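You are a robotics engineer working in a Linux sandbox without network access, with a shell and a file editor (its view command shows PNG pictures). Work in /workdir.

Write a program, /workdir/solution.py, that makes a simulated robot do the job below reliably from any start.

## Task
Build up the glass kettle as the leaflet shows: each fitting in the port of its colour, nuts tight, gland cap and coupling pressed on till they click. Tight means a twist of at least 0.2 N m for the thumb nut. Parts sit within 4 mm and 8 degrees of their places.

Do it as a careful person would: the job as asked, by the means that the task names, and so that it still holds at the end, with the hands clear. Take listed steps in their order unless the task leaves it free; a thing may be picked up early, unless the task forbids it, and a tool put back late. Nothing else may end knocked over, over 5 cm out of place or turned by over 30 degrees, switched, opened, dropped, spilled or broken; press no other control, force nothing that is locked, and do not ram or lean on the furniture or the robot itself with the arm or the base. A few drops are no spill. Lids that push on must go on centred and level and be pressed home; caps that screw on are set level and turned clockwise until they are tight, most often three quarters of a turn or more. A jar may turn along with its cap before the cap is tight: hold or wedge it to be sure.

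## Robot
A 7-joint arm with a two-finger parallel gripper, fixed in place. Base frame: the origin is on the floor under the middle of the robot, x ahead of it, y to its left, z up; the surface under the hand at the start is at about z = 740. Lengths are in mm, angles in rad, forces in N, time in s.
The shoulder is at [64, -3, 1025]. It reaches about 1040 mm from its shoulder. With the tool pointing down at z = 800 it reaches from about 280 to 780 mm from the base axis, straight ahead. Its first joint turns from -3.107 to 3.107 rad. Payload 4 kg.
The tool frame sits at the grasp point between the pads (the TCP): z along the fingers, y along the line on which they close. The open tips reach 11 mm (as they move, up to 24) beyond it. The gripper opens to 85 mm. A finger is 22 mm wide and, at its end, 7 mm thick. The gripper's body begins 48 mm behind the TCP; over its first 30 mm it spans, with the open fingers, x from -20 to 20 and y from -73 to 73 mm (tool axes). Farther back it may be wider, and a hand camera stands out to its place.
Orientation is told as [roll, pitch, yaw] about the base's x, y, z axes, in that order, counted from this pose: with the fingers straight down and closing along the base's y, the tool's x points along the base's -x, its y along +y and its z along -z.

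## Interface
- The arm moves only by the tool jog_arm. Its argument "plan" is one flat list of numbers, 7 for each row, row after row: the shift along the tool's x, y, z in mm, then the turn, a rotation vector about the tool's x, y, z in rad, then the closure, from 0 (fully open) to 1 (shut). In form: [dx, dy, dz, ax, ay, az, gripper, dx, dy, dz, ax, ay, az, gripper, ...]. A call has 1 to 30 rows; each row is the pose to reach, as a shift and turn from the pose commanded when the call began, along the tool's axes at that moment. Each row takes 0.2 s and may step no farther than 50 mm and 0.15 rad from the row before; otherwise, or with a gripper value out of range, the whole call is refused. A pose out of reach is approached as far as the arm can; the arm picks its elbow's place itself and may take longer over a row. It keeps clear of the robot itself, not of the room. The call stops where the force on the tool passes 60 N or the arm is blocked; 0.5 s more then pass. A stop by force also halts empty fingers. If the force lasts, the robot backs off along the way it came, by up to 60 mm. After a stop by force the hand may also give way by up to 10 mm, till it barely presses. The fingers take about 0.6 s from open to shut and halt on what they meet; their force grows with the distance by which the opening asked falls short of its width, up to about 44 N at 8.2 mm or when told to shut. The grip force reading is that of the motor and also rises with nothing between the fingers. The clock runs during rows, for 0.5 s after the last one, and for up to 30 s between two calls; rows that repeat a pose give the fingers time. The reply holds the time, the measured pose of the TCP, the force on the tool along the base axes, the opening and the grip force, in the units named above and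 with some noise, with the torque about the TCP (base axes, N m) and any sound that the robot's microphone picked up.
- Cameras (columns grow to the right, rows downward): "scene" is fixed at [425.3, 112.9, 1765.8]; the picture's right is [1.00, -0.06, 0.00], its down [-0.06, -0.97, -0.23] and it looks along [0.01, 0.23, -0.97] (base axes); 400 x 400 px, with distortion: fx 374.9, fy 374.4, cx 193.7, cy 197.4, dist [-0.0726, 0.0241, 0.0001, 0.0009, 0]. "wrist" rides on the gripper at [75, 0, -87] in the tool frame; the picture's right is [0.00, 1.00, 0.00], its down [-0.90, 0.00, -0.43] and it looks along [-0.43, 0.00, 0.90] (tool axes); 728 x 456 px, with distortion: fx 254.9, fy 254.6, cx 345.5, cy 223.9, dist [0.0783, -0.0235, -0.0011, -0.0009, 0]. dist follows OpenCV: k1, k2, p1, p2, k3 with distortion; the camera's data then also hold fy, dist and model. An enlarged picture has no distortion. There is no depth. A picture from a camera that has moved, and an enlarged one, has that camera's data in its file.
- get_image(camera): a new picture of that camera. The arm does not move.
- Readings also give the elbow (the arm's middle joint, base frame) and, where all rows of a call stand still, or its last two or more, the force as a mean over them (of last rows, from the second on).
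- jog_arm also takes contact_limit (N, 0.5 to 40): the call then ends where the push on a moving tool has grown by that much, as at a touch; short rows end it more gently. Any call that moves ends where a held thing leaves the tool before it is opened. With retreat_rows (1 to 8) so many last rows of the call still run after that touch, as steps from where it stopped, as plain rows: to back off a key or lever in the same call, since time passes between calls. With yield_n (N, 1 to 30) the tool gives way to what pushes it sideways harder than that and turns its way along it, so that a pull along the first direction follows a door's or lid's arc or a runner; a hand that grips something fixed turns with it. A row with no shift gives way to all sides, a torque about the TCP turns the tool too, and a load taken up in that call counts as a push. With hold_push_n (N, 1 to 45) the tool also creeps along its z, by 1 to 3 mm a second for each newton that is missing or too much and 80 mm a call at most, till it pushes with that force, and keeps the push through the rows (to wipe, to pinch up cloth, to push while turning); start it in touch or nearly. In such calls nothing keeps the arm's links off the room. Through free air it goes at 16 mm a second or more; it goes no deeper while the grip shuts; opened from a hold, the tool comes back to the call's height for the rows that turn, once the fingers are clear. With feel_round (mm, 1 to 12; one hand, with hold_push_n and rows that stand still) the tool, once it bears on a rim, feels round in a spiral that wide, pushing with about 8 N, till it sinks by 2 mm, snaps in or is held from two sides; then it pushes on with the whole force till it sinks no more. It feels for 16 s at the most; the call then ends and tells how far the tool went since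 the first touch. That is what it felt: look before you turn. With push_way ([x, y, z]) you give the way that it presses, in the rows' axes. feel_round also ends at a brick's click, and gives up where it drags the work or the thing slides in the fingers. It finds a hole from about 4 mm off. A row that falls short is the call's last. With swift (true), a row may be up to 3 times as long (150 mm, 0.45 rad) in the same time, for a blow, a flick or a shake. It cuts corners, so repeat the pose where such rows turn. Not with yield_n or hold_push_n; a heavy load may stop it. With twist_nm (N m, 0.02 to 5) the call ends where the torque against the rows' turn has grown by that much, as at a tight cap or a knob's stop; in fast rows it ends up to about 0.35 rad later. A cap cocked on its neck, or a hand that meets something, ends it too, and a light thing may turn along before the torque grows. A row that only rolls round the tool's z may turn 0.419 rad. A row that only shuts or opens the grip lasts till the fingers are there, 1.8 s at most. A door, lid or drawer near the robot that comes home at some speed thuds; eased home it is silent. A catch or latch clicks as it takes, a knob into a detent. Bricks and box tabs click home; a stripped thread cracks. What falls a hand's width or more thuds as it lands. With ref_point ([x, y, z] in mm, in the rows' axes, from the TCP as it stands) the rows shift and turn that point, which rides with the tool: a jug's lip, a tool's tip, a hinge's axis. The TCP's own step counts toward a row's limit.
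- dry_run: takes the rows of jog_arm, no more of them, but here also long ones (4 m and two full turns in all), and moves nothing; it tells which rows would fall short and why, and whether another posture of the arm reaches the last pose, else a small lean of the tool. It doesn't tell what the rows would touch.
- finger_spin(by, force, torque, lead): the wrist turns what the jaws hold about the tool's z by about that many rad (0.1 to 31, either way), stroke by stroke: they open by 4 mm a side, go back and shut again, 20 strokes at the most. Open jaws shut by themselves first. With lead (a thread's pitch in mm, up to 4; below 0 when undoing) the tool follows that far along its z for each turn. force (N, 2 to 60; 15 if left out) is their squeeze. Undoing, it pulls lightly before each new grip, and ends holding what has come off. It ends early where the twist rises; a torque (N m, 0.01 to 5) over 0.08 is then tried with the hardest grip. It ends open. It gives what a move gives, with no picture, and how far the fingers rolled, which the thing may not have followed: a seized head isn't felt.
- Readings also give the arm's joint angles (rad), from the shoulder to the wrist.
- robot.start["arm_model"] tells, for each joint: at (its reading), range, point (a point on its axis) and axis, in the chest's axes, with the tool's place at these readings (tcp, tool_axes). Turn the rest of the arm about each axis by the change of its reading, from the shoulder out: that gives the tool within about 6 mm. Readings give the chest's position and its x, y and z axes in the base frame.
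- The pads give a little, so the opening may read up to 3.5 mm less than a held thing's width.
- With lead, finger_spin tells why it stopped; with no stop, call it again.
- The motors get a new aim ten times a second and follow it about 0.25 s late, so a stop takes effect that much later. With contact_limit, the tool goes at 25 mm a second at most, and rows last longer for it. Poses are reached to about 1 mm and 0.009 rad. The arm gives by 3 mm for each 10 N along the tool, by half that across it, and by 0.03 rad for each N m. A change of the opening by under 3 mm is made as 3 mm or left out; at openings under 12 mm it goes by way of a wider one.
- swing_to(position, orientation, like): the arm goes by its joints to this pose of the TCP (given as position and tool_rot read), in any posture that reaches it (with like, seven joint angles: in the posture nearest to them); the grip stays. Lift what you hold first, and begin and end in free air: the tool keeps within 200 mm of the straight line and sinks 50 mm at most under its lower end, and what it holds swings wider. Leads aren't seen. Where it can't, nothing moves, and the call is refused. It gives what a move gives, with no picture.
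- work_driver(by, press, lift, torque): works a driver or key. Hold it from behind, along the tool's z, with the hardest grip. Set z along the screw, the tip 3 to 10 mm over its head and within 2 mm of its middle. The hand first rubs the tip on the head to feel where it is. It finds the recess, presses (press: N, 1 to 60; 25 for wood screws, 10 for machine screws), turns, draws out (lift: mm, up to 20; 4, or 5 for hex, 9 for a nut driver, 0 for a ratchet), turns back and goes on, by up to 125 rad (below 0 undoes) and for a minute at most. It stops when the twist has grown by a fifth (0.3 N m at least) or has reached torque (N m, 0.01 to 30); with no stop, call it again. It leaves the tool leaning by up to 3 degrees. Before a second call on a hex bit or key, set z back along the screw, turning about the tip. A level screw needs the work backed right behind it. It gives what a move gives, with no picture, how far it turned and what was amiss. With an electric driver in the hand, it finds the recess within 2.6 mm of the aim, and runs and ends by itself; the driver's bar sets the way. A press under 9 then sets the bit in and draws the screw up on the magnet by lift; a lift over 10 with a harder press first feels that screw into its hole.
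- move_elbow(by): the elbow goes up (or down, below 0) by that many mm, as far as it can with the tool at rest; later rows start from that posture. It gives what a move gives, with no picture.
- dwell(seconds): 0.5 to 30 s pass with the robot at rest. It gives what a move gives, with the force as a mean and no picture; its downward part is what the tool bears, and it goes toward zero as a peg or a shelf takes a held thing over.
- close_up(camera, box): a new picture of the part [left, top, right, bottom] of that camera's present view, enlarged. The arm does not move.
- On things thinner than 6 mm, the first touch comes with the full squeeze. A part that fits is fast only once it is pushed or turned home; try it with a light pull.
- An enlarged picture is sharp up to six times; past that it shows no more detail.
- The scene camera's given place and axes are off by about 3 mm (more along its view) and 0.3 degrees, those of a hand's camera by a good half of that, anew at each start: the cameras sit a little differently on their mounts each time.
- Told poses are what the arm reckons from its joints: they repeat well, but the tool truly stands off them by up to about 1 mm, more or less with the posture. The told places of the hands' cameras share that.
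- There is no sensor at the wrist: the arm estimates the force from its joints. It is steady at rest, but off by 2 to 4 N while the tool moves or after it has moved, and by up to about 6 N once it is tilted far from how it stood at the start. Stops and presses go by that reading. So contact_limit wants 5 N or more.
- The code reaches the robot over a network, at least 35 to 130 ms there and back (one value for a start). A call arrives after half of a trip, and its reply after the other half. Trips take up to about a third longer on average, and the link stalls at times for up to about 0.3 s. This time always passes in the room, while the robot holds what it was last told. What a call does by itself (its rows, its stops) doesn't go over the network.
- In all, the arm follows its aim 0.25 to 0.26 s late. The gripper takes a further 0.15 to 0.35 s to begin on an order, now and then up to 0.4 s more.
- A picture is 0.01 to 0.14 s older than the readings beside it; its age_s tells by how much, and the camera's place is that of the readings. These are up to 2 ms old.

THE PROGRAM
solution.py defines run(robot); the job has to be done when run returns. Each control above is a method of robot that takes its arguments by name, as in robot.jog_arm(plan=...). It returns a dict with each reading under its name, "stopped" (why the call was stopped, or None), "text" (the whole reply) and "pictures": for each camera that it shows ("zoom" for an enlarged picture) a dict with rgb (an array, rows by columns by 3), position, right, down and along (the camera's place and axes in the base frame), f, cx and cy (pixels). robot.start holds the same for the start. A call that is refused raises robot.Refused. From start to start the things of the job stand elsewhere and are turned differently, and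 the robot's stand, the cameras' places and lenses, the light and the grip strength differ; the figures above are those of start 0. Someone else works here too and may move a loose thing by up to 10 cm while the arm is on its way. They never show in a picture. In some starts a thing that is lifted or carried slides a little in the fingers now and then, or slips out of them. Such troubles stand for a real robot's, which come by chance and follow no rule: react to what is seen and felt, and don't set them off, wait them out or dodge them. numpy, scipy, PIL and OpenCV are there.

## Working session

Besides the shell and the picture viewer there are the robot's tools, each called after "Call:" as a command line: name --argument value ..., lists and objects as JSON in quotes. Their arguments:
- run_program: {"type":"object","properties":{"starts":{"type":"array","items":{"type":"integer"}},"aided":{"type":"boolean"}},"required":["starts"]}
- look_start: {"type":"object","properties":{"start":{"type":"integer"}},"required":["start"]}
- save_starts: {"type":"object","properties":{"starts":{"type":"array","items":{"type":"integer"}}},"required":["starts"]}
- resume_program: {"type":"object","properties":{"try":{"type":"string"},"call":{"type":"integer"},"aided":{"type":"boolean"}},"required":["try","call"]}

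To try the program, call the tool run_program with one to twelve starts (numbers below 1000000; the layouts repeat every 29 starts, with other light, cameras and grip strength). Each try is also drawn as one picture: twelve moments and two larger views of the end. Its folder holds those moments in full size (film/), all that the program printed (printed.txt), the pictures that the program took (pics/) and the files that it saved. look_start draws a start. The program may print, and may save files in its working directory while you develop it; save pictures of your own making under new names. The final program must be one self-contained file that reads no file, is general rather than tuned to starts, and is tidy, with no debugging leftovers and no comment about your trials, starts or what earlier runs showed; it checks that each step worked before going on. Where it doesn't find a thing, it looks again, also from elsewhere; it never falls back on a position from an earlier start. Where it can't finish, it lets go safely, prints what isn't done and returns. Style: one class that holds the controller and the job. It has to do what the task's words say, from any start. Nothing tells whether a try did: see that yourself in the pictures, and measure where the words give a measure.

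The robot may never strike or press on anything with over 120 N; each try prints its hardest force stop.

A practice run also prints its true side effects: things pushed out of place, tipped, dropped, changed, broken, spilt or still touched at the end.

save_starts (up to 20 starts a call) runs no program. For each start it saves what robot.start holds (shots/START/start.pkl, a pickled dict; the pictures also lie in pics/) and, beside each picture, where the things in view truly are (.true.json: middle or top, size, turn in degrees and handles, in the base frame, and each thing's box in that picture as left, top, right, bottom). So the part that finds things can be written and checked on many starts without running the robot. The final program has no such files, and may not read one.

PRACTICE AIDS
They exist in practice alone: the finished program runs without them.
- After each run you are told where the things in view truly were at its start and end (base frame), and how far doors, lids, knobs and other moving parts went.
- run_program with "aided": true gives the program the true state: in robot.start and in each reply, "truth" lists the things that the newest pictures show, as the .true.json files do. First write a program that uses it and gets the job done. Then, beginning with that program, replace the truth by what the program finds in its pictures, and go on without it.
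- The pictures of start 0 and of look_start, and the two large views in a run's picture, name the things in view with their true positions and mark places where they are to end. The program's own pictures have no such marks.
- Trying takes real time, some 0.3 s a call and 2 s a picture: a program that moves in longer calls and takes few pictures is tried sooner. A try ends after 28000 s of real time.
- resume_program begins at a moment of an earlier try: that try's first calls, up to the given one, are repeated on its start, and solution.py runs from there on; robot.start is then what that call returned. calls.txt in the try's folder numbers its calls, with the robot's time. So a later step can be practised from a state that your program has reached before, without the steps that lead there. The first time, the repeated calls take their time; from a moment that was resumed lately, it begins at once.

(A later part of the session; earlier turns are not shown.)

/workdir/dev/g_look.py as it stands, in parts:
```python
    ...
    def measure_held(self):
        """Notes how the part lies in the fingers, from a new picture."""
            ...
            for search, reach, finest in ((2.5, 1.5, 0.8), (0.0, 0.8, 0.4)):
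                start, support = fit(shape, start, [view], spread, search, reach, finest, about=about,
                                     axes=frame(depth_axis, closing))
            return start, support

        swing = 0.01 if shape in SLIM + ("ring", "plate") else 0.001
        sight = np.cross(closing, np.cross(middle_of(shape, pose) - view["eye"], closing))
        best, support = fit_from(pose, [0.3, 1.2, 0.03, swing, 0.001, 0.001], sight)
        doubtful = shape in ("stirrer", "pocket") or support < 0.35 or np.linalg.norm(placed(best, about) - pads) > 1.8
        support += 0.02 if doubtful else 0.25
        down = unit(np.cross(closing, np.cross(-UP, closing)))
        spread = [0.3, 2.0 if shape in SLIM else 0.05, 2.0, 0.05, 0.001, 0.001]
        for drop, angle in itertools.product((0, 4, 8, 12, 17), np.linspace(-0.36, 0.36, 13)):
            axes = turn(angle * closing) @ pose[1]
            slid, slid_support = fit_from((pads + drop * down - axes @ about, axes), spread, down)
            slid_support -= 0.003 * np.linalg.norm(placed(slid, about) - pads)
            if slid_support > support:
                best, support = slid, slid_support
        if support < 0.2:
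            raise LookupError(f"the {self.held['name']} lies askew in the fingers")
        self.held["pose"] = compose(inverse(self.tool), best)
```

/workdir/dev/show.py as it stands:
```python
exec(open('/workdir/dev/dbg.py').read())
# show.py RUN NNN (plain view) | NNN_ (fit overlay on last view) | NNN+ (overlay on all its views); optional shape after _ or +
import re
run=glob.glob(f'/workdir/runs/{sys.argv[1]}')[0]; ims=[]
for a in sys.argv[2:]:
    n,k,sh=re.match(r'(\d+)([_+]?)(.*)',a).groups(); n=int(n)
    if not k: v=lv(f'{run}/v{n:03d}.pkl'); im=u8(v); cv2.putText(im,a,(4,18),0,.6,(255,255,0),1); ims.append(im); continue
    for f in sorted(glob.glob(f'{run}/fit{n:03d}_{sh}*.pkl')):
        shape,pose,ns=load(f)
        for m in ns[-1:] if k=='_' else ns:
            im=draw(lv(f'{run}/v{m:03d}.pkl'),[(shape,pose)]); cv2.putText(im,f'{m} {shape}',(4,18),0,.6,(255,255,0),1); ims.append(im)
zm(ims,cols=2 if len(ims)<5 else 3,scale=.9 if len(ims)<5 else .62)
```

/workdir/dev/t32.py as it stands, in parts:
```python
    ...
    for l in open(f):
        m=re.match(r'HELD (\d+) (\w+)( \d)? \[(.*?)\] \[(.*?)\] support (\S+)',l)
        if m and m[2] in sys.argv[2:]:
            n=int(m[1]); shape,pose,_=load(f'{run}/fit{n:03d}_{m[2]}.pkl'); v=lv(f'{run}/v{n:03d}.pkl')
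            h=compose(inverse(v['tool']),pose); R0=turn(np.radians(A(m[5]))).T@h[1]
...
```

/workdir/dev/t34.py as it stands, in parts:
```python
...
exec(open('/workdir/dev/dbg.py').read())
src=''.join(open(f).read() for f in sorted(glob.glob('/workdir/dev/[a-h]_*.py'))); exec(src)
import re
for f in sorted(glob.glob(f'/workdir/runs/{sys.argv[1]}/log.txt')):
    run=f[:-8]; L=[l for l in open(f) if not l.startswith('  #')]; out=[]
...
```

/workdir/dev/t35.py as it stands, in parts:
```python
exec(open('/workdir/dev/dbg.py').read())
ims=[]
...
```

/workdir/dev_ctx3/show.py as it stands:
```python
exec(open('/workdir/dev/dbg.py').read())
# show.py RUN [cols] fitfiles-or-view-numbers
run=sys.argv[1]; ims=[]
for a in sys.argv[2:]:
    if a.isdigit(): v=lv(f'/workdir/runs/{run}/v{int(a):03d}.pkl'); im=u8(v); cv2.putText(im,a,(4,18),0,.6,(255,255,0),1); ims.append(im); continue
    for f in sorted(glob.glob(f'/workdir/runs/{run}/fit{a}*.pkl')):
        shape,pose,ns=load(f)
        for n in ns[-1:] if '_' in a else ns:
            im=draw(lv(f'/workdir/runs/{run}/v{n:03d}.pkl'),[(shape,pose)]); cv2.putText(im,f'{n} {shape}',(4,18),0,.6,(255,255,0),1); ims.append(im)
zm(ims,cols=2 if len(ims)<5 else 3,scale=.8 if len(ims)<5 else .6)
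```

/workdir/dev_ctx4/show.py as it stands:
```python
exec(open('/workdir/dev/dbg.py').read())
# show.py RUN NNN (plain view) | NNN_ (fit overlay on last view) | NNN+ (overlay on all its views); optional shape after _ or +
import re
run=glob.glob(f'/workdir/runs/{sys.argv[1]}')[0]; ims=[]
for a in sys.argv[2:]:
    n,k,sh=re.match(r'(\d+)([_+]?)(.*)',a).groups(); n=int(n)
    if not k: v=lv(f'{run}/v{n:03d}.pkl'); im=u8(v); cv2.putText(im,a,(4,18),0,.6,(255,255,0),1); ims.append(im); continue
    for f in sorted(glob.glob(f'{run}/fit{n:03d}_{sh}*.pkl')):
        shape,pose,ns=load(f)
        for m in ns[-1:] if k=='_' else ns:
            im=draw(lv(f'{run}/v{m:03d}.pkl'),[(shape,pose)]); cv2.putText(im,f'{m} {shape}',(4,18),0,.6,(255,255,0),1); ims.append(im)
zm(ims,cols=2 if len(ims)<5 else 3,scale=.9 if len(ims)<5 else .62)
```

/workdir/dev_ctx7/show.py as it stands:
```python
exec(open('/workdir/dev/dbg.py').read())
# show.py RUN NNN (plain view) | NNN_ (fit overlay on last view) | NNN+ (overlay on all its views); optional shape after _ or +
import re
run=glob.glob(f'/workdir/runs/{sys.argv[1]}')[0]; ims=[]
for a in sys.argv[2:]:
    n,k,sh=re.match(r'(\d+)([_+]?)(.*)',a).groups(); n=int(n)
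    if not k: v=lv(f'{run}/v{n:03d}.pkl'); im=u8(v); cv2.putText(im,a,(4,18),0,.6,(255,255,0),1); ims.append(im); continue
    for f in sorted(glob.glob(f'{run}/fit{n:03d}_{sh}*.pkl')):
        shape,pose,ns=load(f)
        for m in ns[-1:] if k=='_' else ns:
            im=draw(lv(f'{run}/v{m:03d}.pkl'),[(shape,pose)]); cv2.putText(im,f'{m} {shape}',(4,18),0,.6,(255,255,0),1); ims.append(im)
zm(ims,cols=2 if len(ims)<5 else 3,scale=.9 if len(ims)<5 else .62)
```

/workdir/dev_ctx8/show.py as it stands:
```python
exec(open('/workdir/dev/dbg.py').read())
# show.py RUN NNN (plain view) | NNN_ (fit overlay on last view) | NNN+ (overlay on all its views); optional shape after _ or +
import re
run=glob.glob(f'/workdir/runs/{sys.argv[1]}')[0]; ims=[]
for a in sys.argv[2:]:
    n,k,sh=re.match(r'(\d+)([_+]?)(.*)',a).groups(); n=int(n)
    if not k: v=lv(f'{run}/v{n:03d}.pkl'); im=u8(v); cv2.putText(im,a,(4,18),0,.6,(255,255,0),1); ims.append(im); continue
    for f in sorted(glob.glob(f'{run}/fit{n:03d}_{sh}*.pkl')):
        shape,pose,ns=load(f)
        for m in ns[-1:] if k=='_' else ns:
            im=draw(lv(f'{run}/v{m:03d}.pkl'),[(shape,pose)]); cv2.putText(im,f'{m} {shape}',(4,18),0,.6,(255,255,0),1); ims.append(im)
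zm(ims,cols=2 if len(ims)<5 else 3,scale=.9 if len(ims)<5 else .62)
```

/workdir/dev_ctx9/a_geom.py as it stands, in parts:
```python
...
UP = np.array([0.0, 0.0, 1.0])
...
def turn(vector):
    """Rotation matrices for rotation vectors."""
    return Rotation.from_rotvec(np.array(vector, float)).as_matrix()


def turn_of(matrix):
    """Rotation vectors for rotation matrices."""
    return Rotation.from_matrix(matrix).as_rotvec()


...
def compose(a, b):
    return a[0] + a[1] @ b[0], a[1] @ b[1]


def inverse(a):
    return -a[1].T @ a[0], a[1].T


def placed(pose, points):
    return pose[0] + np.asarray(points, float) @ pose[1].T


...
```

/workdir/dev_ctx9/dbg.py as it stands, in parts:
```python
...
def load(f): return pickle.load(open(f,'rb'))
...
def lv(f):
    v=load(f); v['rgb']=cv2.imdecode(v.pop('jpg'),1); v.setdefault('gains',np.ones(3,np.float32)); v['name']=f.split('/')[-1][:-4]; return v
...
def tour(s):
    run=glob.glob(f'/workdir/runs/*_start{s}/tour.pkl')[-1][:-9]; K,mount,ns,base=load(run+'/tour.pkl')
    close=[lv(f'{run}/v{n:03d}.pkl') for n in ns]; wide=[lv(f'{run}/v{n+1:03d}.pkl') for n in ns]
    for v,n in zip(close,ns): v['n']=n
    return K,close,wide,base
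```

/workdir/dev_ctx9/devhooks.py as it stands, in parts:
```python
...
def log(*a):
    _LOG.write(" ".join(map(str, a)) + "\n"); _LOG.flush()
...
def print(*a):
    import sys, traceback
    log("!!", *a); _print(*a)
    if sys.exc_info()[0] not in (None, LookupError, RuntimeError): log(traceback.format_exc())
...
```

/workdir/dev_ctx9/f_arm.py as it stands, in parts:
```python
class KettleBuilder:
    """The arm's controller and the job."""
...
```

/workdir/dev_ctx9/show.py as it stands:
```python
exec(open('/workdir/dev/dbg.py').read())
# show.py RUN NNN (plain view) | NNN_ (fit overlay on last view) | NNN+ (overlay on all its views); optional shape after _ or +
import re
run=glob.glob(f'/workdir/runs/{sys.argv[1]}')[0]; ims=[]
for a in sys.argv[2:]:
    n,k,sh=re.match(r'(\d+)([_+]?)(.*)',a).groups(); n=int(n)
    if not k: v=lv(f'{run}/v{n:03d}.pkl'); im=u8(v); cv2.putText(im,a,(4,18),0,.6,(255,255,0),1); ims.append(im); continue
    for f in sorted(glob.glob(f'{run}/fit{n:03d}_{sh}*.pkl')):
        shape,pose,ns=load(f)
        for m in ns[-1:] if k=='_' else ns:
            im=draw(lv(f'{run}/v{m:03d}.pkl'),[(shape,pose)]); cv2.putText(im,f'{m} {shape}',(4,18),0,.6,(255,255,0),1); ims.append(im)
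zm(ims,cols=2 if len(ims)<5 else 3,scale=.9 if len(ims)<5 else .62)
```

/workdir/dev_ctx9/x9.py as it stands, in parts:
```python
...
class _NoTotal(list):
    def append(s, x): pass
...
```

```bash
cd /workdir && cat > dev/t38.py <<'E'
# supports of the prior and of the best slid pose in logged held pictures: RUNGLOB shapes
exec(open('/workdir/dev/dbg.py').read())
src=''.join(open(f).read() for f in sorted(glob.glob('/workdir/dev/[a-h]_*.py')))
src=src.replace('        doubtful = shape in ("stirrer", "pocket")','        self.prior=(best,support); self.all=[]\n        doubtful = shape in ("stirrer", "pocket")').replace('            if slid_support > support:','            self.all.append((slid_support,slid))\n            if slid_support > support:')
exec(src)
import re
A=lambda s:np.array([float(x) for x in s.split()])
for f in sorted(glob.glob(f'/workdir/runs/{sys.argv[1]}/log.txt')):
    run=f[:-8]
    for l in open(f):
        m=re.match(r'HELD (\d+) (\w+)( \d)? \[(.*?)\] \[(.*?)\] support (\S+)',l)
        if m and m[2] in sys.argv[2:]:
            n=int(m[1]); shape,pose,_=load(f'{run}/fit{n:03d}_{m[2]}.pkl'); v=lv(f'{run}/v{n:03d}.pkl')
            h=compose(inverse(v['tool']),pose); R0=turn(np.radians(A(m[5]))).T@h[1]
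            g=placed(inverse(h),UP*16+A(m[4])); was=(UP*16-R0@g,R0)
            k=KettleBuilder.__new__(KettleBuilder); k.tool=v['tool']; k.width=v['width']; k.held={'name':shape,'pose':was}; k.picture=lambda *a,**kw:v
            k.measure_held()
            def d(P):
                p=compose(inverse(k.tool),P); return '%s %5.1f foot %s'%((placed(p,g)-UP*16).round(1),np.degrees(turn_of(p[1]@R0.T))[1],(p[0]-was[0]).round(1))
            b=max(k.all,key=lambda e:e[0])
            print(run[-12:],n,'toolz %.1f'%k.tool[1][2,2],'prior %.2f'%k.prior[1],d(k.prior[0]),'| best %.2f'%b[0],d(b[1]),flush=True)
E
(OMP_NUM_THREADS=1 python3 dev/t38.py '03[01]*' pocket > /tmp/a.txt & OMP_NUM_THREADS=1 python3 dev/t38.py '03[25]*' pocket > /tmp/b.txt; wait); cat /tmp/a.txt /tmp/b.txt | sed -E 's/ +/ /g'
```

```text
030_start100 662 toolz 0.0 prior 0.66 [0.6 0.2 0.2] 0.3 foot [ 0.6 0.2 -0.3] | best 0.66 [0.5 0.1 0.6] 0.7 foot [ 0.4 0.2 -0.4]
030_start101 700 toolz -0.3 prior 0.48 [-0.2 -0. -0. ] -1.4 foot [-0.7 0. 1.8] | best 0.48 [-0.9 0.1 1.3] -0.2 foot [-1. 0.2 1.6]
030_start102 673 toolz -0.3 prior 0.38 [0. 0. 0.] -1.1 foot [-0.4 0.1 1.5] | best 0.47 [ 0.1 -0. 2.6] 11.1 foot [ 2.5 -0.1 -12.6]
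030_start104 671 toolz -0.3 prior 0.36 [0.5 0.8 0.2] 0.5 foot [ 0.6 0.8 -0.5] | best 0.47 [-1. 0.8 1.9] -1.1 foot [-1.4 0.7 3.4]
/030_start99 681 toolz -0.7 prior 0.56 [-1. 0.4 -0.4] -0.3 foot [-1.3 0.4 -0.1] | best 0.57 [-1.3 0.3 0. ] -0.4 foot [-1.7 0.3 0.3]
031_start116 1042 toolz -0.3 prior 0.40 [ 0.5 -0.1 0.2] -1.6 foot [-0.2 -0. 2.3] | best 0.45 [-4.4 -0.5 4.5] -12.6 foot [-11.5 -0.5 20.8]
032_start145 661 toolz -0.5 prior 0.57 [ 0.1 -1.1 0.1] 0.2 foot [ 0.2 -1.1 -0.1] | best 0.53 [-0.3 -1. 0.7] 0.7 foot [ 0.3 -1.1 -0.1]
032_start146 653 toolz -0.5 prior 0.63 [-0.6 -0.2 -0.2] -1.1 foot [-1.4 -0.2 1.2] | best 0.65 [-1.8 -0.1 2.9] 0.9 foot [-1.2 -0.1 1.6]
032_start147 795 toolz -0.0 prior 0.53 [-0.1 -0.7 -0. ] 0.0 foot [-0.1 -0.8 -0. ] | best 0.57 [-0.9 -0.7 0.7] -1.1 foot [-0.9 -0.7 2.3]
032_start149 744 toolz -0.0 prior 0.53 [0.7 0.2 0.2] 0.9 foot [ 0.6 0.1 -1.1] | best 0.56 [-0.5 0.2 2. ] 0.9 foot [-0.5 0.1 0.8]
032_start150 662 toolz -0.3 prior 0.43 [ 0.8 -0.2 0.3] -0.5 foot [ 0.6 -0.2 0.9] | best 0.48 [-3.4 0.7 2.3] -13.6 foot [-10.8 0.7 19.9]
032_start152 719 toolz -0.0 prior 0.58 [-0.2 -0.5 -0.1] 1.4 foot [-0.3 -0.5 -2.1] | best 0.62 [-0.9 -0.4 0.9] 1.7 foot [-1. -0.5 -1.5]
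035_start153 712 toolz -1.0 prior 0.60 [-0.5 0.2 -0.2] 0.3 foot [-0.1 0.2 -0.3] | best 0.61 [-1.2 0.2 0.9] 1.7 foot [1.1 0.2 0.2]
035_start154 686 toolz -0.3 prior 0.44 [ 0.6 -0.4 0.2] -1.6 foot [-0. -0.4 2.5] | best 0.48 [-6. 0.3 5.2] -11.8 foot [-11.9 0.4 21.5]
035_start156 745 toolz -0.7 prior 0.47 [ 0.1 -0.1 0.1] -0.3 foot [-0.1 -0.1 0.3] | best 0.64 [-1. -0.2 2.5] 0.8 foot [-0.2 -0.1 1.6]
035_start163 685 toolz -0.3 prior 0.42 [0.4 0.2 0.2] 0.2 foot [ 0.4 0.1 -0. ] | best 0.47 [-0.6 0.3 1.7] 0.7 foot [-0.3 0.3 0.9]
035_start164 660 toolz -0.3 prior 0.57 [ 0.2 -0. 0.1] -0.6 foot [-0.1 -0. 0.9] | best 0.58 [-0.3 -0. 0.9] 0.4 foot [-0.1 -0. 0.4]
035_start177 707 toolz 0.0 prior 0.50 [-0.1 0. -0. ] -0.0 foot [-0.1 -0. 0. ] | best 0.53 [-0.4 0.1 0.6] -0.1 foot [-0.4 0. 0.7]
035_start180 669 toolz -0.3 prior 0.39 [1.1 0.9 0.4] 0.2 foot [1.2 0.9 0.2] | best 0.44 [-5.5 0.3 6.7] -14.8 foot [-14.2 0.4 24.4]
035_start180 867 toolz -0.7 prior 0.67 [0.2 0.4 0.1] -0.1 foot [0.1 0.4 0.2] | best 0.69 [0.1 0.4 0.3] -0.1 foot [0. 0.4 0.4]
```

```bash
cd /workdir && python3 dev/show.py 035_start156 229_ 231_ 277_ 255; W=170 ./C 035_start156 276 292 | grep -v JUDGE | sed "s/{'stops so far': 2}//"
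```

```text
 #278 t512 j 5 p [475.9,443.1,1028.8] f [-2.8,0.3,-5.7] w 26.0 48.0 
MEASURE 279 kettle d [0.03 0.19 0.02] tilt 0.0 rel [-0.11 0.16 0.02] tiltabs 0.0 support 0.62 
 #280 t514 j 1 p [474.9,443.4,1011.9] f [-2.5,-0.1,-5.9] w 26.0 47.6 
 #281 t515 j 4 CL p [476.4,443.3,1002.2] f [-1.9,0.8,-5.1] w 26.0 48.1 
 #282 t516 j 4 CL p [475.3,443.5,995.1] f [-3.0,0.9,-5.2] w 26.0 47.8 
 #283 t518 j 5 CL p [475.7,443.3,983.2] f [-1.2,-0.3,-4.9] w 26.0 47.5 
 #284 t521 j 15 CL p [476.6,443.6,933.5] f [-3.4,0.8,-4.9] w 26.0 48.2 13: TOUCH 
 #285 t522 j 5 CL p [476.6,443.7,933.5] f [-2.2,0.5,-4.0] w 26.0 48.0 3: TOUCH 
 #286 t531 j 1 {push: 16.0,'feel_round': 4.0} p [479.1,441.7,912.6] f [-2.7,1.7,-3.4] w 26.0 47.8 1: it sank and bears again,or is held from two sides; the commanded pose
 #287 t533 j 5 CL p [478.9,441.8,912.5] f [-3.5,1.3,-2.4] w 26.0 48.0 3: TOUCH 
 #288 t538 j 1 {push: 16.0,'feel_round': 4.0} p [476.0,443.2,903.8] f [-3.5,-0.1,-3.5] w 26.0 47.7 1: it sank and bears again,or is held from two sides; the commanded pos
INSERT plate True [-0.14 -0.41 -1.98]
 #289 t539 j 1 p [476.1,443.2,904.0] f [-3.4,-1.0,-0.6] w 48.7 0.0 
 #290 t540 j 4 p [476.2,443.5,939.4] f [-1.9,1.5,-4.9] w 48.7 0.0 
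 #291 t542 j 2 p [475.8,443.6,1009.2] f [-2.7,0.2,-1.9] w 48.7 0.1 
 #292 t546 swing 0 p [424.3,492.0,1036.3] f [-2.2,1.3,-1.7] w 48.7 0.0 
```

View /workdir/pics/m.png

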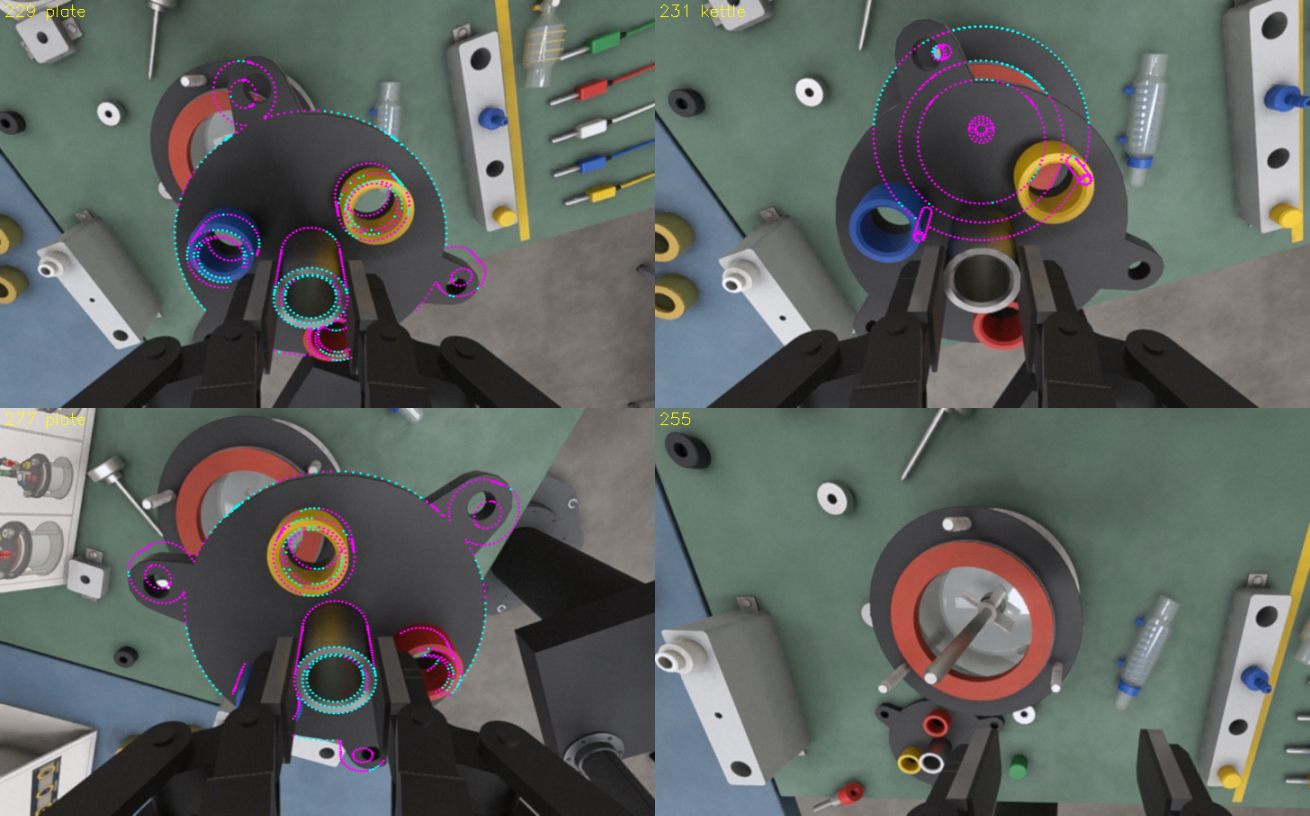

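```bash
cd /workdir && grep -h "^HELD.*plate" runs/03[0-5]*/log.txt | sed -E 's/.*support ([0-9.]+).*/\1/' | tr '\n' ' '; python3 dev/show.py 035_start156 219+ 267+
```

```text
0.69 0.59 0.59 0.67 0.63 0.70 0.65 0.67 0.72 0.65 0.71 0.61 0.64 0.66 0.70 0.62 0.70 0.64 0.30 0.28 0.66 0.60 0.59 0.64 0.66 
```

View /workdir/pics/m.png

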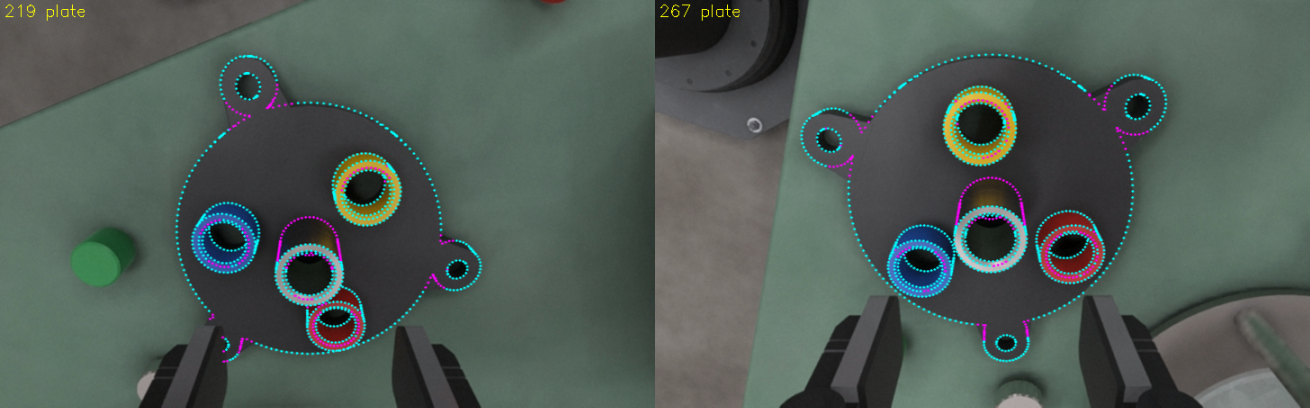

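```bash
cd /workdir && cat dev/t29.py; cat dev/d_find.py | sed -n 1,175p; ls runs/035_start154 | grep -E "^v8[2-6]" | tr '\n' ' '
```

```text
# offline look_for: t29.py RUN name n1 n2 ... (uses the last state saved before n1)
exec(open('/workdir/dev/dbg.py').read())
src=''.join(open(f).read() for f in sorted(glob.glob('/workdir/dev/[a-h]_*.py'))); exec(src)
run,name=sys.argv[1],sys.argv[2].replace('_',' '); ns=[int(a) for a in sys.argv[3:]]; shape=shape_of(name)
st=[f for f in sorted(glob.glob(f'runs/{run}/state_*.pkl')) if int(f.split('state_')[1].split('_')[0])<ns[0]][-1]
k=KettleBuilder.__new__(KettleBuilder); k.__dict__.update(load(st)[1])
k.loose.pop(name,None); k.setbacks=1; k.tried=[(np.zeros(3),np.eye(3))]
views=[lv(f'runs/{run}/v{n:03d}.pkl') for n in ns]
c=np.mean([v['eye'] for v in views],0)*[1,1,0]+TABLE_Z*UP; t=time.time(); J=k.judge_in
def j(*a):
    r=J(*a)
    if shape_of(a[0])==shape: print('  judged',round(r[0],2),middle_of(shape,r[1]).round(),round(np.degrees(tilt_of(r[1]))))
    return r
k.judge_in=j
k.identify(views,grid_round(c,np.eye(3),190,190,2.5),185.0); p=k.loose.get(name)
print(run,'kettle',k.fitted['kettle'][0].round(),p and (middle_of(shape,p).round(),np.degrees(tilt_of(p))),time.time()-t)
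if p:
    for k.leeway in (0.,3.,6.):
        pl=k.plan_fitting(name); print(pl and {a:pl[a] for a in ('cost','opening','release')})
        if pl: break
    zm([crop(v,shape,p) for v in views],cols=4,out='pics/m.png')
# ---------------------------------------------------------------- finding things

# What marks a part in a picture: the mark's height on the part, the merit that a true sighting usually has,
# and rings (map, inner radius, outer radius, weight).
MARKS = {
    "plate": (10, 1.2, ((DARK_MAP, 50, 59, 1), (DARK_MAP, 66, 80, -0.7), (RED_MAP, 22, 52, 3),
                        (YELLOW_MAP, 22, 52, 3), (BLUE_MAP, 22, 52, 3))),
    "ring": (12, 1.6, ((RED_MAP, 45, 59, 1), (RED_MAP, 30, 41, -0.5), (RED_MAP, 63, 72, -0.5))),
    "coupling": (13, 1.6, ((GREEN_MAP, 0, 10, 1), (GREEN_MAP, 16, 22, -1))),
    "stopper": (23, 1.7, ((YELLOW_MAP, 0, 10, 1), (YELLOW_MAP, 16, 22, -1))),
    "nozzle": (24, 1.6, ((BLUE_MAP, 0, 10, 1), (BLUE_MAP, 16, 22, -1))),
    "funnel": (38.5, 1.38, ((YELLOW_MAP, 0, 10, 1), (YELLOW_MAP, 16, 22, -1))),
    "pocket": (78, 1.5, ((RED_MAP, 0, 10, 1), (RED_MAP, 16, 22, -1))),
    "stirrer": (27, 1.25, ((LIGHT_MAP, 0, 13, 1), (LIGHT_MAP, 26, 36, -1))),
    "nut": (16, 1.5, ((LIGHT_MAP, 5, 12, 1), (LIGHT_MAP, 15, 20, -1), (DARK_MAP, 0, 3.5, 0.3))),
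    "condenser": (52, 0.92, ((BLUE_MAP, 0, 11, 1), (BLUE_MAT_MAP, 0, 11, 1), (BLUE_MAP, 18, 26, -1),
                            (BLUE_MAT_MAP, 18, 26, -1))),
    "cap": (10, 1.2, ((DARK_MAP, 0, 12, 1), (DARK_MAP, 17, 23, -1))),
    "gland": (44, 1.0, ((LIGHT_MAP, 6, 13, 1), (DARK_MAP, 0, 4.5, 1), (DARK_MAP, 6, 13, -1),
                        (LIGHT_MAP, 22, 34, -0.5))),
    "thermometer": (84, 1.38, ((LIGHT_MAP, 0, 13, 1), (DARK_MAP, 0, 13, 0.5), (LIGHT_MAP, 20, 27, -1),
                              (DARK_MAP, 20, 27, -0.5))),
    "dial": (10.5, 1.55, ((EDGE_MAP, 15, 18, 1), (EDGE_MAP, 4, 9, -0.5), (EDGE_MAP, 21, 25, -0.5),
                         (LIGHT_MAP, 4, 14, 1), (LIGHT_MAP, 0, 1, -0.5))),
}
LOOKS = np.zeros((AIR, 8))
LOOKS[[RED, YELLOW, BLUE, GREEN], [RED_MAP, YELLOW_MAP, BLUE_MAP, GREEN_MAP]] = 1
LOOKS[[BLACK, HOLE, WHITE, STEEL, GLASS, BLADES], DARK_MAP] = 1, 1, 0.3, 0.6, 0.5, 0.3
LOOKS[[WHITE, STEEL, GLASS, BLADES, COIL], LIGHT_MAP] = 1, 1, 1, 1, 0.7
LOOKS[COIL, [BLUE_MAP, BLUE_MAT_MAP]] = 1
TEMPLATE_ANGLES = np.linspace(0, np.pi, 19)


def level_maps(view, grid, height):
    maps = colour_maps(view)
    return np.dstack([rectify(view, np.ascontiguousarray(maps[..., k:k + 4]), grid, height) for k in (0, 4)]) / np.float32(255)


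def find_flange(views):
    """Likely places of the kettle's dark flange, the best first."""
    cell = 4.0
    grid = grid_round(np.array([400.0, 0.0]), np.eye(3), 700, 900, cell)
    total = 0
    for view in views:
        maps = level_maps(view, grid, 95)
        dark = maps[..., DARK_MAP]
        band = ring_mean(dark, 65, 79, cell) - (ring_mean(dark, 0, 55, cell) + ring_mean(dark, 88, 108, cell)) / 2
        total = total + (np.maximum(band, 0) * ring_mean(maps[..., MAT_MAP], 88, 108, cell)
                         * (0.3 + ring_mean(maps[..., LIGHT_MAP], 0, 55, cell)) * ring_mean(maps.sum(-1), 65, 79, cell))
    rows, columns = np.nonzero((total == ndimage.maximum_filter(total, 25)) & (total > 0.02))
    return list(grid_points(grid, rows, columns, 0 * rows)[np.argsort(-total[rows, columns])])


def find_marks(views, grid, shapes, heights):
    """For each shape, the points where the views agree on its mark, the likeliest first."""
    volumes, edges = {shape: [] for shape in shapes}, [edge_map(view) for view in views]
    for height in heights:
        maps = sum(np.dstack([level_maps(view, grid, height), rectify(view, image, grid, height)])
                   for view, image in zip(views, edges))
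        maps /= np.maximum(maps[..., :EDGE_MAP].sum(-1, keepdims=True), 1.5) + 0.3
        for shape, volume in volumes.items():
            volume.append(np.int16(1000 * sum(weight * ring_mean(maps[..., k], inner, outer, grid[1])
                                              for k, inner, outer, weight in MARKS[shape][2])))
    marks = {}
    for shape, volume in volumes.items():
        volume = np.array(volume) + np.linspace(0.9, 0, np.size(volume)).reshape(np.shape(volume))
        layers, rows, columns = np.nonzero((volume == ndimage.maximum_filter(volume, (7, 9, 9))) & (volume > 100))
        order = np.argsort(-volume[layers, rows, columns])
        marks[shape] = grid_points(grid, rows, columns, heights[layers])[order]
    return marks


@lru_cache(maxsize=None)
def templates_of(shape):
    """Sample points on and round a shape and their weights on the colour maps, for each angle of view."""
    faces, length = SHAPES[shape], length_of(shape)
    radius = faces[:, [2, 4]].max()
    cell = max(0.7, np.sqrt(length * radius) / 60)
    all_points, all_weights = np.zeros((len(TEMPLATE_ANGLES), 200, 3)), np.zeros((len(TEMPLATE_ANGLES), 200, 8))
    for k, angle in enumerate(TEMPLATE_ANGLES):
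        toward = np.array([np.sin(angle), 0, np.cos(angle)])
        half = length / 2 * abs(toward[0]) + radius * abs(toward[2]) + 8
        u, v = np.meshgrid(np.arange(-half, half, cell), np.arange(-radius - 8, radius + 8, cell))
        plane = (u[..., None] * np.cross(toward, [0, 1, 0]) + v[..., None] * [0, 1, 0]).reshape(-1, 3)
        rays = unit(plane - 420 * toward)
        eye = UP * length / 2 + 420 * toward
        distance, material = cast(faces, eye, rays)
        gap, nearest = ndimage.distance_transform_edt((material == AIR).reshape(u.shape), return_indices=True)
        nearest, gap = np.ravel_multi_index(tuple(nearest), u.shape).ravel(), gap.ravel() * cell
        points = eye + rays * distance[nearest, None]
        shares = np.sqrt(np.bincount(material, minlength=AIR + 1)[:AIR] * LOOKS.any(1))
        shares[[GLASS, BLADES, HOLE]] *= 0.6, 0.6, 2
        shares, used = shares / max(shares.sum(), 1), 0
        for kind in np.flatnonzero(shares > 0.04):
            for sign, among in ((1, gap == 0), (-1, (gap > 2.5) & (gap < 7))):
                among = np.flatnonzero(among & (material[nearest] == kind))
                among = among[np.linspace(0, len(among) - 1, min(len(among), int(100 * shares[kind]))).astype(int)]
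                all_points[k, used:used + len(among)] = points[among]
                all_weights[k, used:used + len(among)] = sign * shares[kind] * LOOKS[kind] / max(len(among), 1)
                used += len(among)
    return np.float32(all_points), np.float32(all_weights / 255)


def likeness(shape, feet, axes, views):
    """How much the views look like the shape standing on these feet along these axes."""
    points, weights = templates_of(shape)
    total = 0
    for view in views:
        toward = unit(view["eye"] - feet - axes * length_of(shape) / 2)
        nearest = np.round(np.arccos(np.clip((toward * axes).sum(1), -1, 1)) / TEMPLATE_ANGLES[1]).astype(int)
        samples = feet[:, None] + points[nearest] @ frame(axes, toward + 1e-6).transpose(0, 2, 1)
        maps = colour_maps(view)
        pixels = np.clip(project(view, samples)[0].round().astype(int), 0, np.array(maps.shape[1::-1]) - 1)
        total = total + np.einsum("nkc,nkc->n", maps[pixels[..., 1], pixels[..., 0]], weights[nearest])
    return total / len(views)


def resemblance(shape, pose, view, others):
    """How well one view bears out a shape's edges and colours, allowing for the error of the camera's place."""
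    pose, support = fit(shape, pose, [view], [1, 1, 1, 0.003, 0.003, 0.003], reach=1.5, finest=0.5, others=others)
    return support + likeness(shape, pose[0][None], pose[1][None, :, 2], [view])[0]


def lowest_point(shape, feet, axes):
    """Heights above the table of the lowest points of a shape."""
    radii, heights = SHAPES[shape][:, [2, 4]].ravel(), SHAPES[shape][:, [3, 5]].ravel()
    if shape == "stirrer":
        radii = np.minimum(radii, 21.0)  # it rests on two of its blades
    rise = axes[..., 2:]
    return feet[..., 2] - TABLE_Z + (heights * rise - radii * np.sqrt(np.maximum(1 - rise ** 2, 0))).min(-1)


def match_at(shape, mark, views, stance):
    """How much the views look like a shape with its mark near a point, at best, and at what pose.

    stance is 1 for upright, -1 for upside down and 0 for lying or leaning.
    """
    random = np.random.default_rng(0)
    height, length = MARKS[shape][0], length_of(shape)
    if stance:
        axes = np.tile(stance * UP, (40, 1))
        marks = mark + random.normal(0, 1, axes.shape) * [2, 2, 6]
    else:
        level = heading(np.linspace(0, 2 * np.pi, int(length), endpoint=False))
        level[:, 2] = resting_pose(shape, mark, 0.0, 0)[1][2, 2]
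        axes = unit(np.vstack([level + rise * UP for rise in (-0.1, 0.0, 0.1)] + [sphere(int(3 * length))]))
        axes = axes[np.abs(axes[:, 2]) < (0.95 if length > 80 else 0.35)]
        marks = mark + 0 * axes
        afloat = lowest_point(shape, marks - axes * height, axes) - 3
        marks[:, 2] -= np.clip(afloat, -15, 15) * (np.abs(axes[:, 2]) < 0.3) * (afloat < 45)
    shifts = {"condenser": (-26, -13, 0, 13, 26), "stirrer": (-14, 0, 14), "gland": (0, 18)}.get(shape, (0,))
    marks, axes = np.vstack([marks + shift * axes for shift in shifts]), np.tile(axes, (len(shifts), 1))
    for scatter in (3.5, 2.5, 1.5, 1.0, 0.0):
        feet = marks - axes * height
        lowest = lowest_point(shape, feet, axes)
        scores = (likeness(shape, feet, axes, views) + 0.02 * np.minimum(lowest + 2, 0)
                  - 0.003 * np.clip(lowest - 2, 0, 10 if stance > 0 else 40))
        order = np.argsort(-scores)
        best = np.r_[order[:5], order[5:][np.abs(axes[order[5:], 2]) < 0.3][:4]]
        if not scatter:
            return scores[best[0]], (feet[best[0]], frame(axes[best[0]]))
        parents = np.repeat(best, 12)
        tilt = random.normal(0, scatter / max(length / 2, 40), (len(parents), 3)) * (stance == 0)
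        marks = np.vstack([marks[best], marks[parents] + random.normal(0, scatter, (len(parents), 3))])
        axes = np.vstack([axes[best], unit(axes[parents] + tilt)])


def plate_at(centre, views):
    """The pose of the head plate near a point, turned as its coloured ports tell."""
    grid = grid_round(centre, np.eye(3), 52, 52, 2.0)
    maps = sum(level_maps(view, grid, centre[2] - TABLE_Z + 12) for view in views)
    rows, columns = np.indices(maps.shape[:2]) - 26
    places = (columns + 1j * rows) * (np.hypot(rows, columns) < 26)
    spin = sum((maps[..., colour] * places).sum() * (port[0] - 1j * port[1]) for colour, port in PORTS.items())
    return centre - 10 * UP, turn(UP * np.angle(spin))
v821.pkl v823.pkl v834.pkl v839.pkl v846.pkl v853.pkl v860.pkl v861.pkl v866.pkl v867.pkl 
```

```bash
cd /workdir && sed -n 176,257p dev/d_find.py; cat dev/t19.py; cat ed.py
```

```text
def in_kettle(kettle, pose):
    return np.linalg.norm((pose[0] - kettle[0])[:2]) < 45


def leaning_in(kettle, views):
    """The likeliest poses of the stirrer, if it leans on the ring inside the kettle."""
    floor = [(x, y, 28) for x, y in itertools.product(range(-36, 37, 6), repeat=2) if np.hypot(x, y) < 38]
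    rests = placed(kettle, 40 * heading(np.arange(72) * np.pi / 36) + 114 * UP)
    feet = np.repeat(placed(kettle, floor), len(rests), 0)
    axes = unit(np.tile(rests, (len(floor), 1)) - feet)
    return [(feet[k], frame(axes[k])) for k in np.argsort(-likeness("stirrer", feet, axes, views))[:6]]


def middle_of(shape, pose):
    return placed(pose, UP * length_of(shape) / 2)


def depth_in(shape, pose, points):
    """How deep points lie within a shape's outer surface; below zero outside of it."""
    local = placed(inverse(pose), points)[..., None, :]
    x, y, r0, h0, r1, h1, _ = SHAPES[shape].T
    height = np.clip(local[..., 2], np.minimum(h0, h1), np.maximum(h0, h1))
    share = (height - h0) / (h1 - h0)
    radius = np.where(np.abs(h1 - h0) < 0.1, np.maximum(r0, r1), r0 + share * (r1 - r0))
    across = np.hypot(local[..., 0] - x, local[..., 1] - y)
    depth = np.where(shape == "ring", 8 - np.abs(across - 52), radius - across)
    outside = np.hypot(np.minimum(depth, 0), local[..., 2] - height)
    return np.where(outside > 0, -outside, depth).max(-1)


def views_of(point, views, kettle, count):
    """The views that show a point best."""
    def shows(view):
        way = point + np.linspace(0.02, 0.4, 12)[:, None] * (view["eye"] - point)
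        hidden = (np.hypot(*(way - kettle[0])[:, :2].T) < 83) & (np.abs(way[:, 2] - kettle[0][2] - 60) < 45)
        return (in_picture(view, project(view, point)[0], 12) and not behind_hand(view, point[None])[0]
                and (not hidden.any() or np.hypot(*(point - kettle[0])[:2]) < 60))

    return sorted(filter(shows, views), key=lambda view: np.linalg.norm(view["eye"] - point) / view["f"]
                  / unit(view["eye"] - point)[2])[:count]


def sightings(shape, all_marks, batch, views, kettle, known):
    """Poses that the views suggest for a shape near one batch of its marks, the best first."""
    def free_marks(kind, count):
        marks = all_marks[kind][batch * count:(batch + 1) * count]
        for other, pose in known:
            marks = marks[depth_in(other, pose, marks) < -3]
        return [(mark, chosen) for mark in marks for chosen in [views_of(mark, views, kettle, 4)] if len(chosen) > 1]

    matches = []
    for mark, chosen in free_marks(shape, {"plate": 2, "ring": 2, "stirrer": 40, "thermometer": 30}.get(shape, 16)):
        if shape in ("plate", "ring"):
            foot, axes = plate_at(mark, chosen) if shape == "plate" else (mark - 12 * UP, np.eye(3))
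            if foot[2] < TABLE_Z + 30:
                matches.append((0.5, (foot * [1, 1, 0] + TABLE_Z * UP, axes), chosen, 1))
            leans = np.vstack([np.zeros(3), 0.2 * heading(np.arange(6) * np.pi / 3)])
            tilted = [fit(shape, (foot, turn(lean) @ axes), chosen, [5, 5, 5, 0.1, 0.1, 0.1], 6, 5, 1.3) for lean in leans]
            matches.append((0.4, max(tilted, key=lambda result: result[1])[0], chosen, 0))
        else:
            stances = {"stirrer": (0,), "thermometer": (0, -1)}.get(shape, (1, 0, -1))
            matches += [(*match_at(shape, mark, chosen, stance), chosen, stance) for stance in stances]
    inside = views_of(placed(kettle, 112 * UP), views, kettle, 4)
    ring_on = any(other == "ring" and in_kettle(kettle, pose) for other, pose in known)
    if shape == "stirrer" and batch == 0 and ring_on and len(inside) > 1:
        matches += [(0.5, pose, inside, 0) for pose in leaning_in(kettle, inside)]
    found = []
    for stance, count in ((1, 7), (0, 10 if shape in ("stirrer", "thermometer") else 4), (-1, 2)):
        for score, pose, chosen, _ in sorted((m for m in matches if m[3] == stance), key=lambda m: -m[0])[:count]:
            tilt = 0.01 if stance and shape != "ring" else 0.04
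            pose, support = fit(shape, pose, chosen, [3, 3, 3, tilt, tilt, 0.06], search=4, reach=3, finest=1.3,
                                others=known)
            found.append((score + support + 0.12 * (stance > 0), pose))
    found.sort(key=lambda entry: -entry[0])
    dials = [(mark - 90 * UP, np.eye(3)) for mark, _ in free_marks("dial", 2)] if shape == "thermometer" else []
    return dials + [pose for k, (merit, pose) in enumerate(found) if merit > found[0][0] - 0.6
                    and not any(np.linalg.norm(middle_of(shape, pose) - middle_of(shape, better)) < 10
                                and angle_between(pose[1][:, 2], better[1][:, 2]) < 0.3 for _, better in found[:k])]


# offline identify on tours
exec(open('/workdir/dev/dbg.py').read())
exec(''.join(open(f).read() for f in sorted(glob.glob('/workdir/dev/[f-h]_*.py'))))
cv2.setNumThreads(1)
def err(n,pose,T):
    c=middle_of(n,pose)+(pose[1]@[0,11,0] if n=='plate' else 0)
    return min([(np.linalg.norm(c-t['centre']),abs(np.degrees(np.arccos(pose[1][2,2]))-t['tilt'])) for t in T if NAMES.get(t['name'])==n] or [(999,0)])
def offline(s):
    K,close,wide,base=tour(s); k=KettleBuilder.__new__(KettleBuilder)
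    k.__dict__.update(fitted={'kettle':K},loose={},missed=[],tried=[],setbacks=0,held=None,scenery=np.zeros((0,3)),base=base)
    return k,close,wide
if __name__=='__main__':
  for s in map(int,sys.argv[1:]):
    k,close,wide=offline(s); K=k.fitted['kettle']; J=[]; T=truth(s%29); t0=time.process_time()
    def judge(n,p,vs,f=k.judge):
        r=f(n,p,vs); J.append((n,p,[v['n'] for v in vs],r)); return r
    k.judge=judge
    k.identify(close,grid_round(placed(K,[0,-10,0]),K[1],420,300,2.5)); out=[]
    for n in list(MARKS)[:-1]:
        js=sorted([(j[3][0],err(n,j[3][1],T)) for j in J if j[0]==n],reverse=True); lim=8 if n=='condenser' else 5
        good=[j for j in js if j[1][0]<lim and j[1][1]<8]; bad=[j for j in js if j not in good]
        ch=[err(n,p,T) for q,p in k.loose.items() if shape_of(q)==n]
        ok=len(ch)==(3 if n=='nut' else 1) and all(e[0]<lim and e[1]<8 for e in ch)
        out.append('%s%s %s|%s'%('' if ok else '!!',n[:4],','.join('%.2f'%j[0] for j in good[:3 if n=='nut' else 1]),'%.2f%s'%(bad[0][0],'~' if bad[0][1][0]<25 else '') if bad else ''))
    print(s%29,' '.join(out).replace('0.','.'),'cpu %.0f'%(time.process_time()-t0),flush=True)
    pickle.dump((J,k.loose),open(f'/tmp/J{s}.pkl','wb'))
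def sub(p,a,b,c=1):
    p=p if '/' in p or p.endswith('.py') else __import__('glob').glob('/workdir/dev/%s_*.py'%p)[0]
    s=open(p).read(); assert s.count(a)>=1,(p,a); assert c==0 or s.count(a)==c,(p,a,s.count(a)); open(p,'w').write(s.replace(a,b))
def span(p,a,b,new):
    p=p if '/' in p or p.endswith('.py') else __import__('glob').glob('/workdir/dev/%s_*.py'%p)[0]
    s=open(p).read(); assert s.count(a)==1,(p,a,s.count(a)); i=s.index(a); j=s.index(b,i+1) if b else len(s); open(p,'w').write(s[:i]+new+s[j:])
```

```bash
cd /workdir && sed -n 1,58p dev/b_models.py
```

```text
# ---------------------------------------------------------------- the parts and the hand

RED, YELLOW, BLUE, GREEN, BLACK, HOLE, WHITE, STEEL, MIRROR, GLASS, COIL, BLADES, AIR = range(13)

DIAL_FOOT, SHAFT_FOOT = 79.5, 165.0
STUDS = 72.0 * heading(np.radians([90.0, 210.0, 330.0]))
PORTS = dict(zip((RED, YELLOW, BLUE), 37.0 * heading(np.radians([270.0, 30.0, 150.0]))))


def solid(*outline, at=(0.0, 0.0)):
    """Faces (x, y, r0, h0, r1, h1, material) of a solid of revolution.

    The outline lists radius and height, and the material wherever it changes.
    """
    faces, material = [], None
    for a, b in zip(outline, outline[1:]):
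        material = a[2] if len(a) > 2 else material
        faces.append((at[0], at[1], a[0], a[1], b[0], b[1] + 0.01 * (a[1] == b[1]), material))
    return faces


SHAPES = {name: np.array(faces, float) for name, faces in {
    "kettle": solid((83, 89.3, BLACK), (83, 95.3), (55.5, 95.3))
    + solid((61.5, 96, GLASS), (61.5, 104), (49.7, 104), (49.7, 92))
    + solid((11, 29, WHITE), (11, 41), (8.3, 41), (5.4, 38), (5.4, 29))
    + sum((solid((4, 95.3, STEEL), (4, 139), (3, 140, WHITE), (0, 140), at=p) for p in STUDS), []),
    "stud": solid((4, 0, STEEL), (4, 17), (3, 18, WHITE), (0, 18)),
    "shaft": solid((5, 0, STEEL), (5, 9), (2.5, 15, WHITE), (0, 15)),
    "dial": solid((17, 0, MIRROR), (17, 9.5), (16, 10.5, WHITE), (1.8, 10.5, HOLE), (0, 10.5)),
    "ring": solid((44, 0, RED), (60, 0), (60, 12), (44, 12), (44, 0)),
    "stirrer": solid((0, 0, STEEL), (3.5, 0), (5, 1.5), (5, 18, WHITE), (9, 18, BLADES), (9, 19), (25, 19),
                     (25, 35), (9, 35), (9, 36, WHITE), (5, 36, STEEL), (5, 174), (2.5, 180), (0, 180)),
    "plate": solid((0, 0, BLACK), (61, 0), (61, 10), (13.4, 10, MIRROR), (13.4, 44, WHITE), (10.7, 44, STEEL),
                   (9.4, 42.8, HOLE), (9.4, 0))
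    + sum((solid((4.8, 0, BLACK), (11, 0), (11, 10), (4.8, 10, HOLE), (4.8, 0), (0, 0), at=p)
           for p in STUDS), [])
    + sum((solid((13.4, 10, colour), (13.4, 26), (10.7, 26), (9.4, 24.8), (9.4, 10.1, HOLE), (0, 10.1), at=p)
           for colour, p in PORTS.items()), []),
    "nut": solid((4.1, 0, WHITE), (8, 0, MIRROR), (8, 5, WHITE), (12.4, 5, MIRROR), (12.4, 17, WHITE),
                 (4.1, 17, HOLE), (4.1, 0)),
    "gland": solid((5.4, 0, WHITE), (7.5, 0), (9, 2), (9, 21), (13, 21), (13, 37), (8.6, 37), (8.6, 45),
                   (7.7, 46), (5.4, 46, HOLE), (5.4, 0)),
    "cap": solid((9, 0, BLACK), (13, 0), (13, 13), (12, 14), (5.3, 14, HOLE), (5.3, 10), (9, 10), (9, 0)),
    "coupling": solid((5.2, 15, HOLE), (5.2, 0, GREEN), (10, 0), (11, 1), (11, 21), (10, 22), (0, 22)),
    "pocket": solid((0, 0, STEEL), (2.5, 0), (4.5, 2.7), (4.5, 46), (7, 46), (9, 49), (9, 68, RED), (12, 68),
                    (12, 84), (5.7, 84), (2.9, 81, HOLE), (2.9, 70), (0, 70)),
    "thermometer": solid((0, 0, STEEL), (0.7, 0), (2.5, 4), (2.5, 72), (8, 72), (8, 78), (15.5, 78), (17, 79.5),
                         (17, 89), (16, 90, WHITE), (1.8, 90, BLACK), (0, 90)),
    "funnel": solid((0, 0, GLASS), (2.5, 0), (4, 12), (7, 12), (9, 15), (9, 34, YELLOW), (12, 34), (12, 43),
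                    (6, 43, GLASS), (6, 60), (17, 72), (17, 103), (12, 111), (12, 129, WHITE), (8.3, 129, GLASS),
                    (8.3, 111))
    + sum((solid((17.3, h - 0.4, YELLOW), (17.3, h + 0.8)) for h in (78, 86, 94, 102)), []),
    "stopper": solid((0, 0, YELLOW), (5.5, 0), (7, 2), (7, 14), (11, 14), (11, 28), (9.5, 30), (0, 30)),
    "condenser": solid((6, 0, GLASS), (7, 0), (9, 3), (9, 22, BLUE), (12, 22), (12, 31), (8, 31, GLASS),
                       (16, 38, COIL), (16, 102, GLASS), (12, 107), (12, 126, WHITE), (8.3, 126, GLASS),
                       (8.3, 107)),
    "nozzle": solid((2, 0, BLUE), (5.5, 0), (7, 2), (7, 14), (11, 14), (11, 27), (9.2, 29), (4.7, 29),
                    (4.7, 45.5), (3, 49), (2, 49, HOLE), (2, 0)),
```

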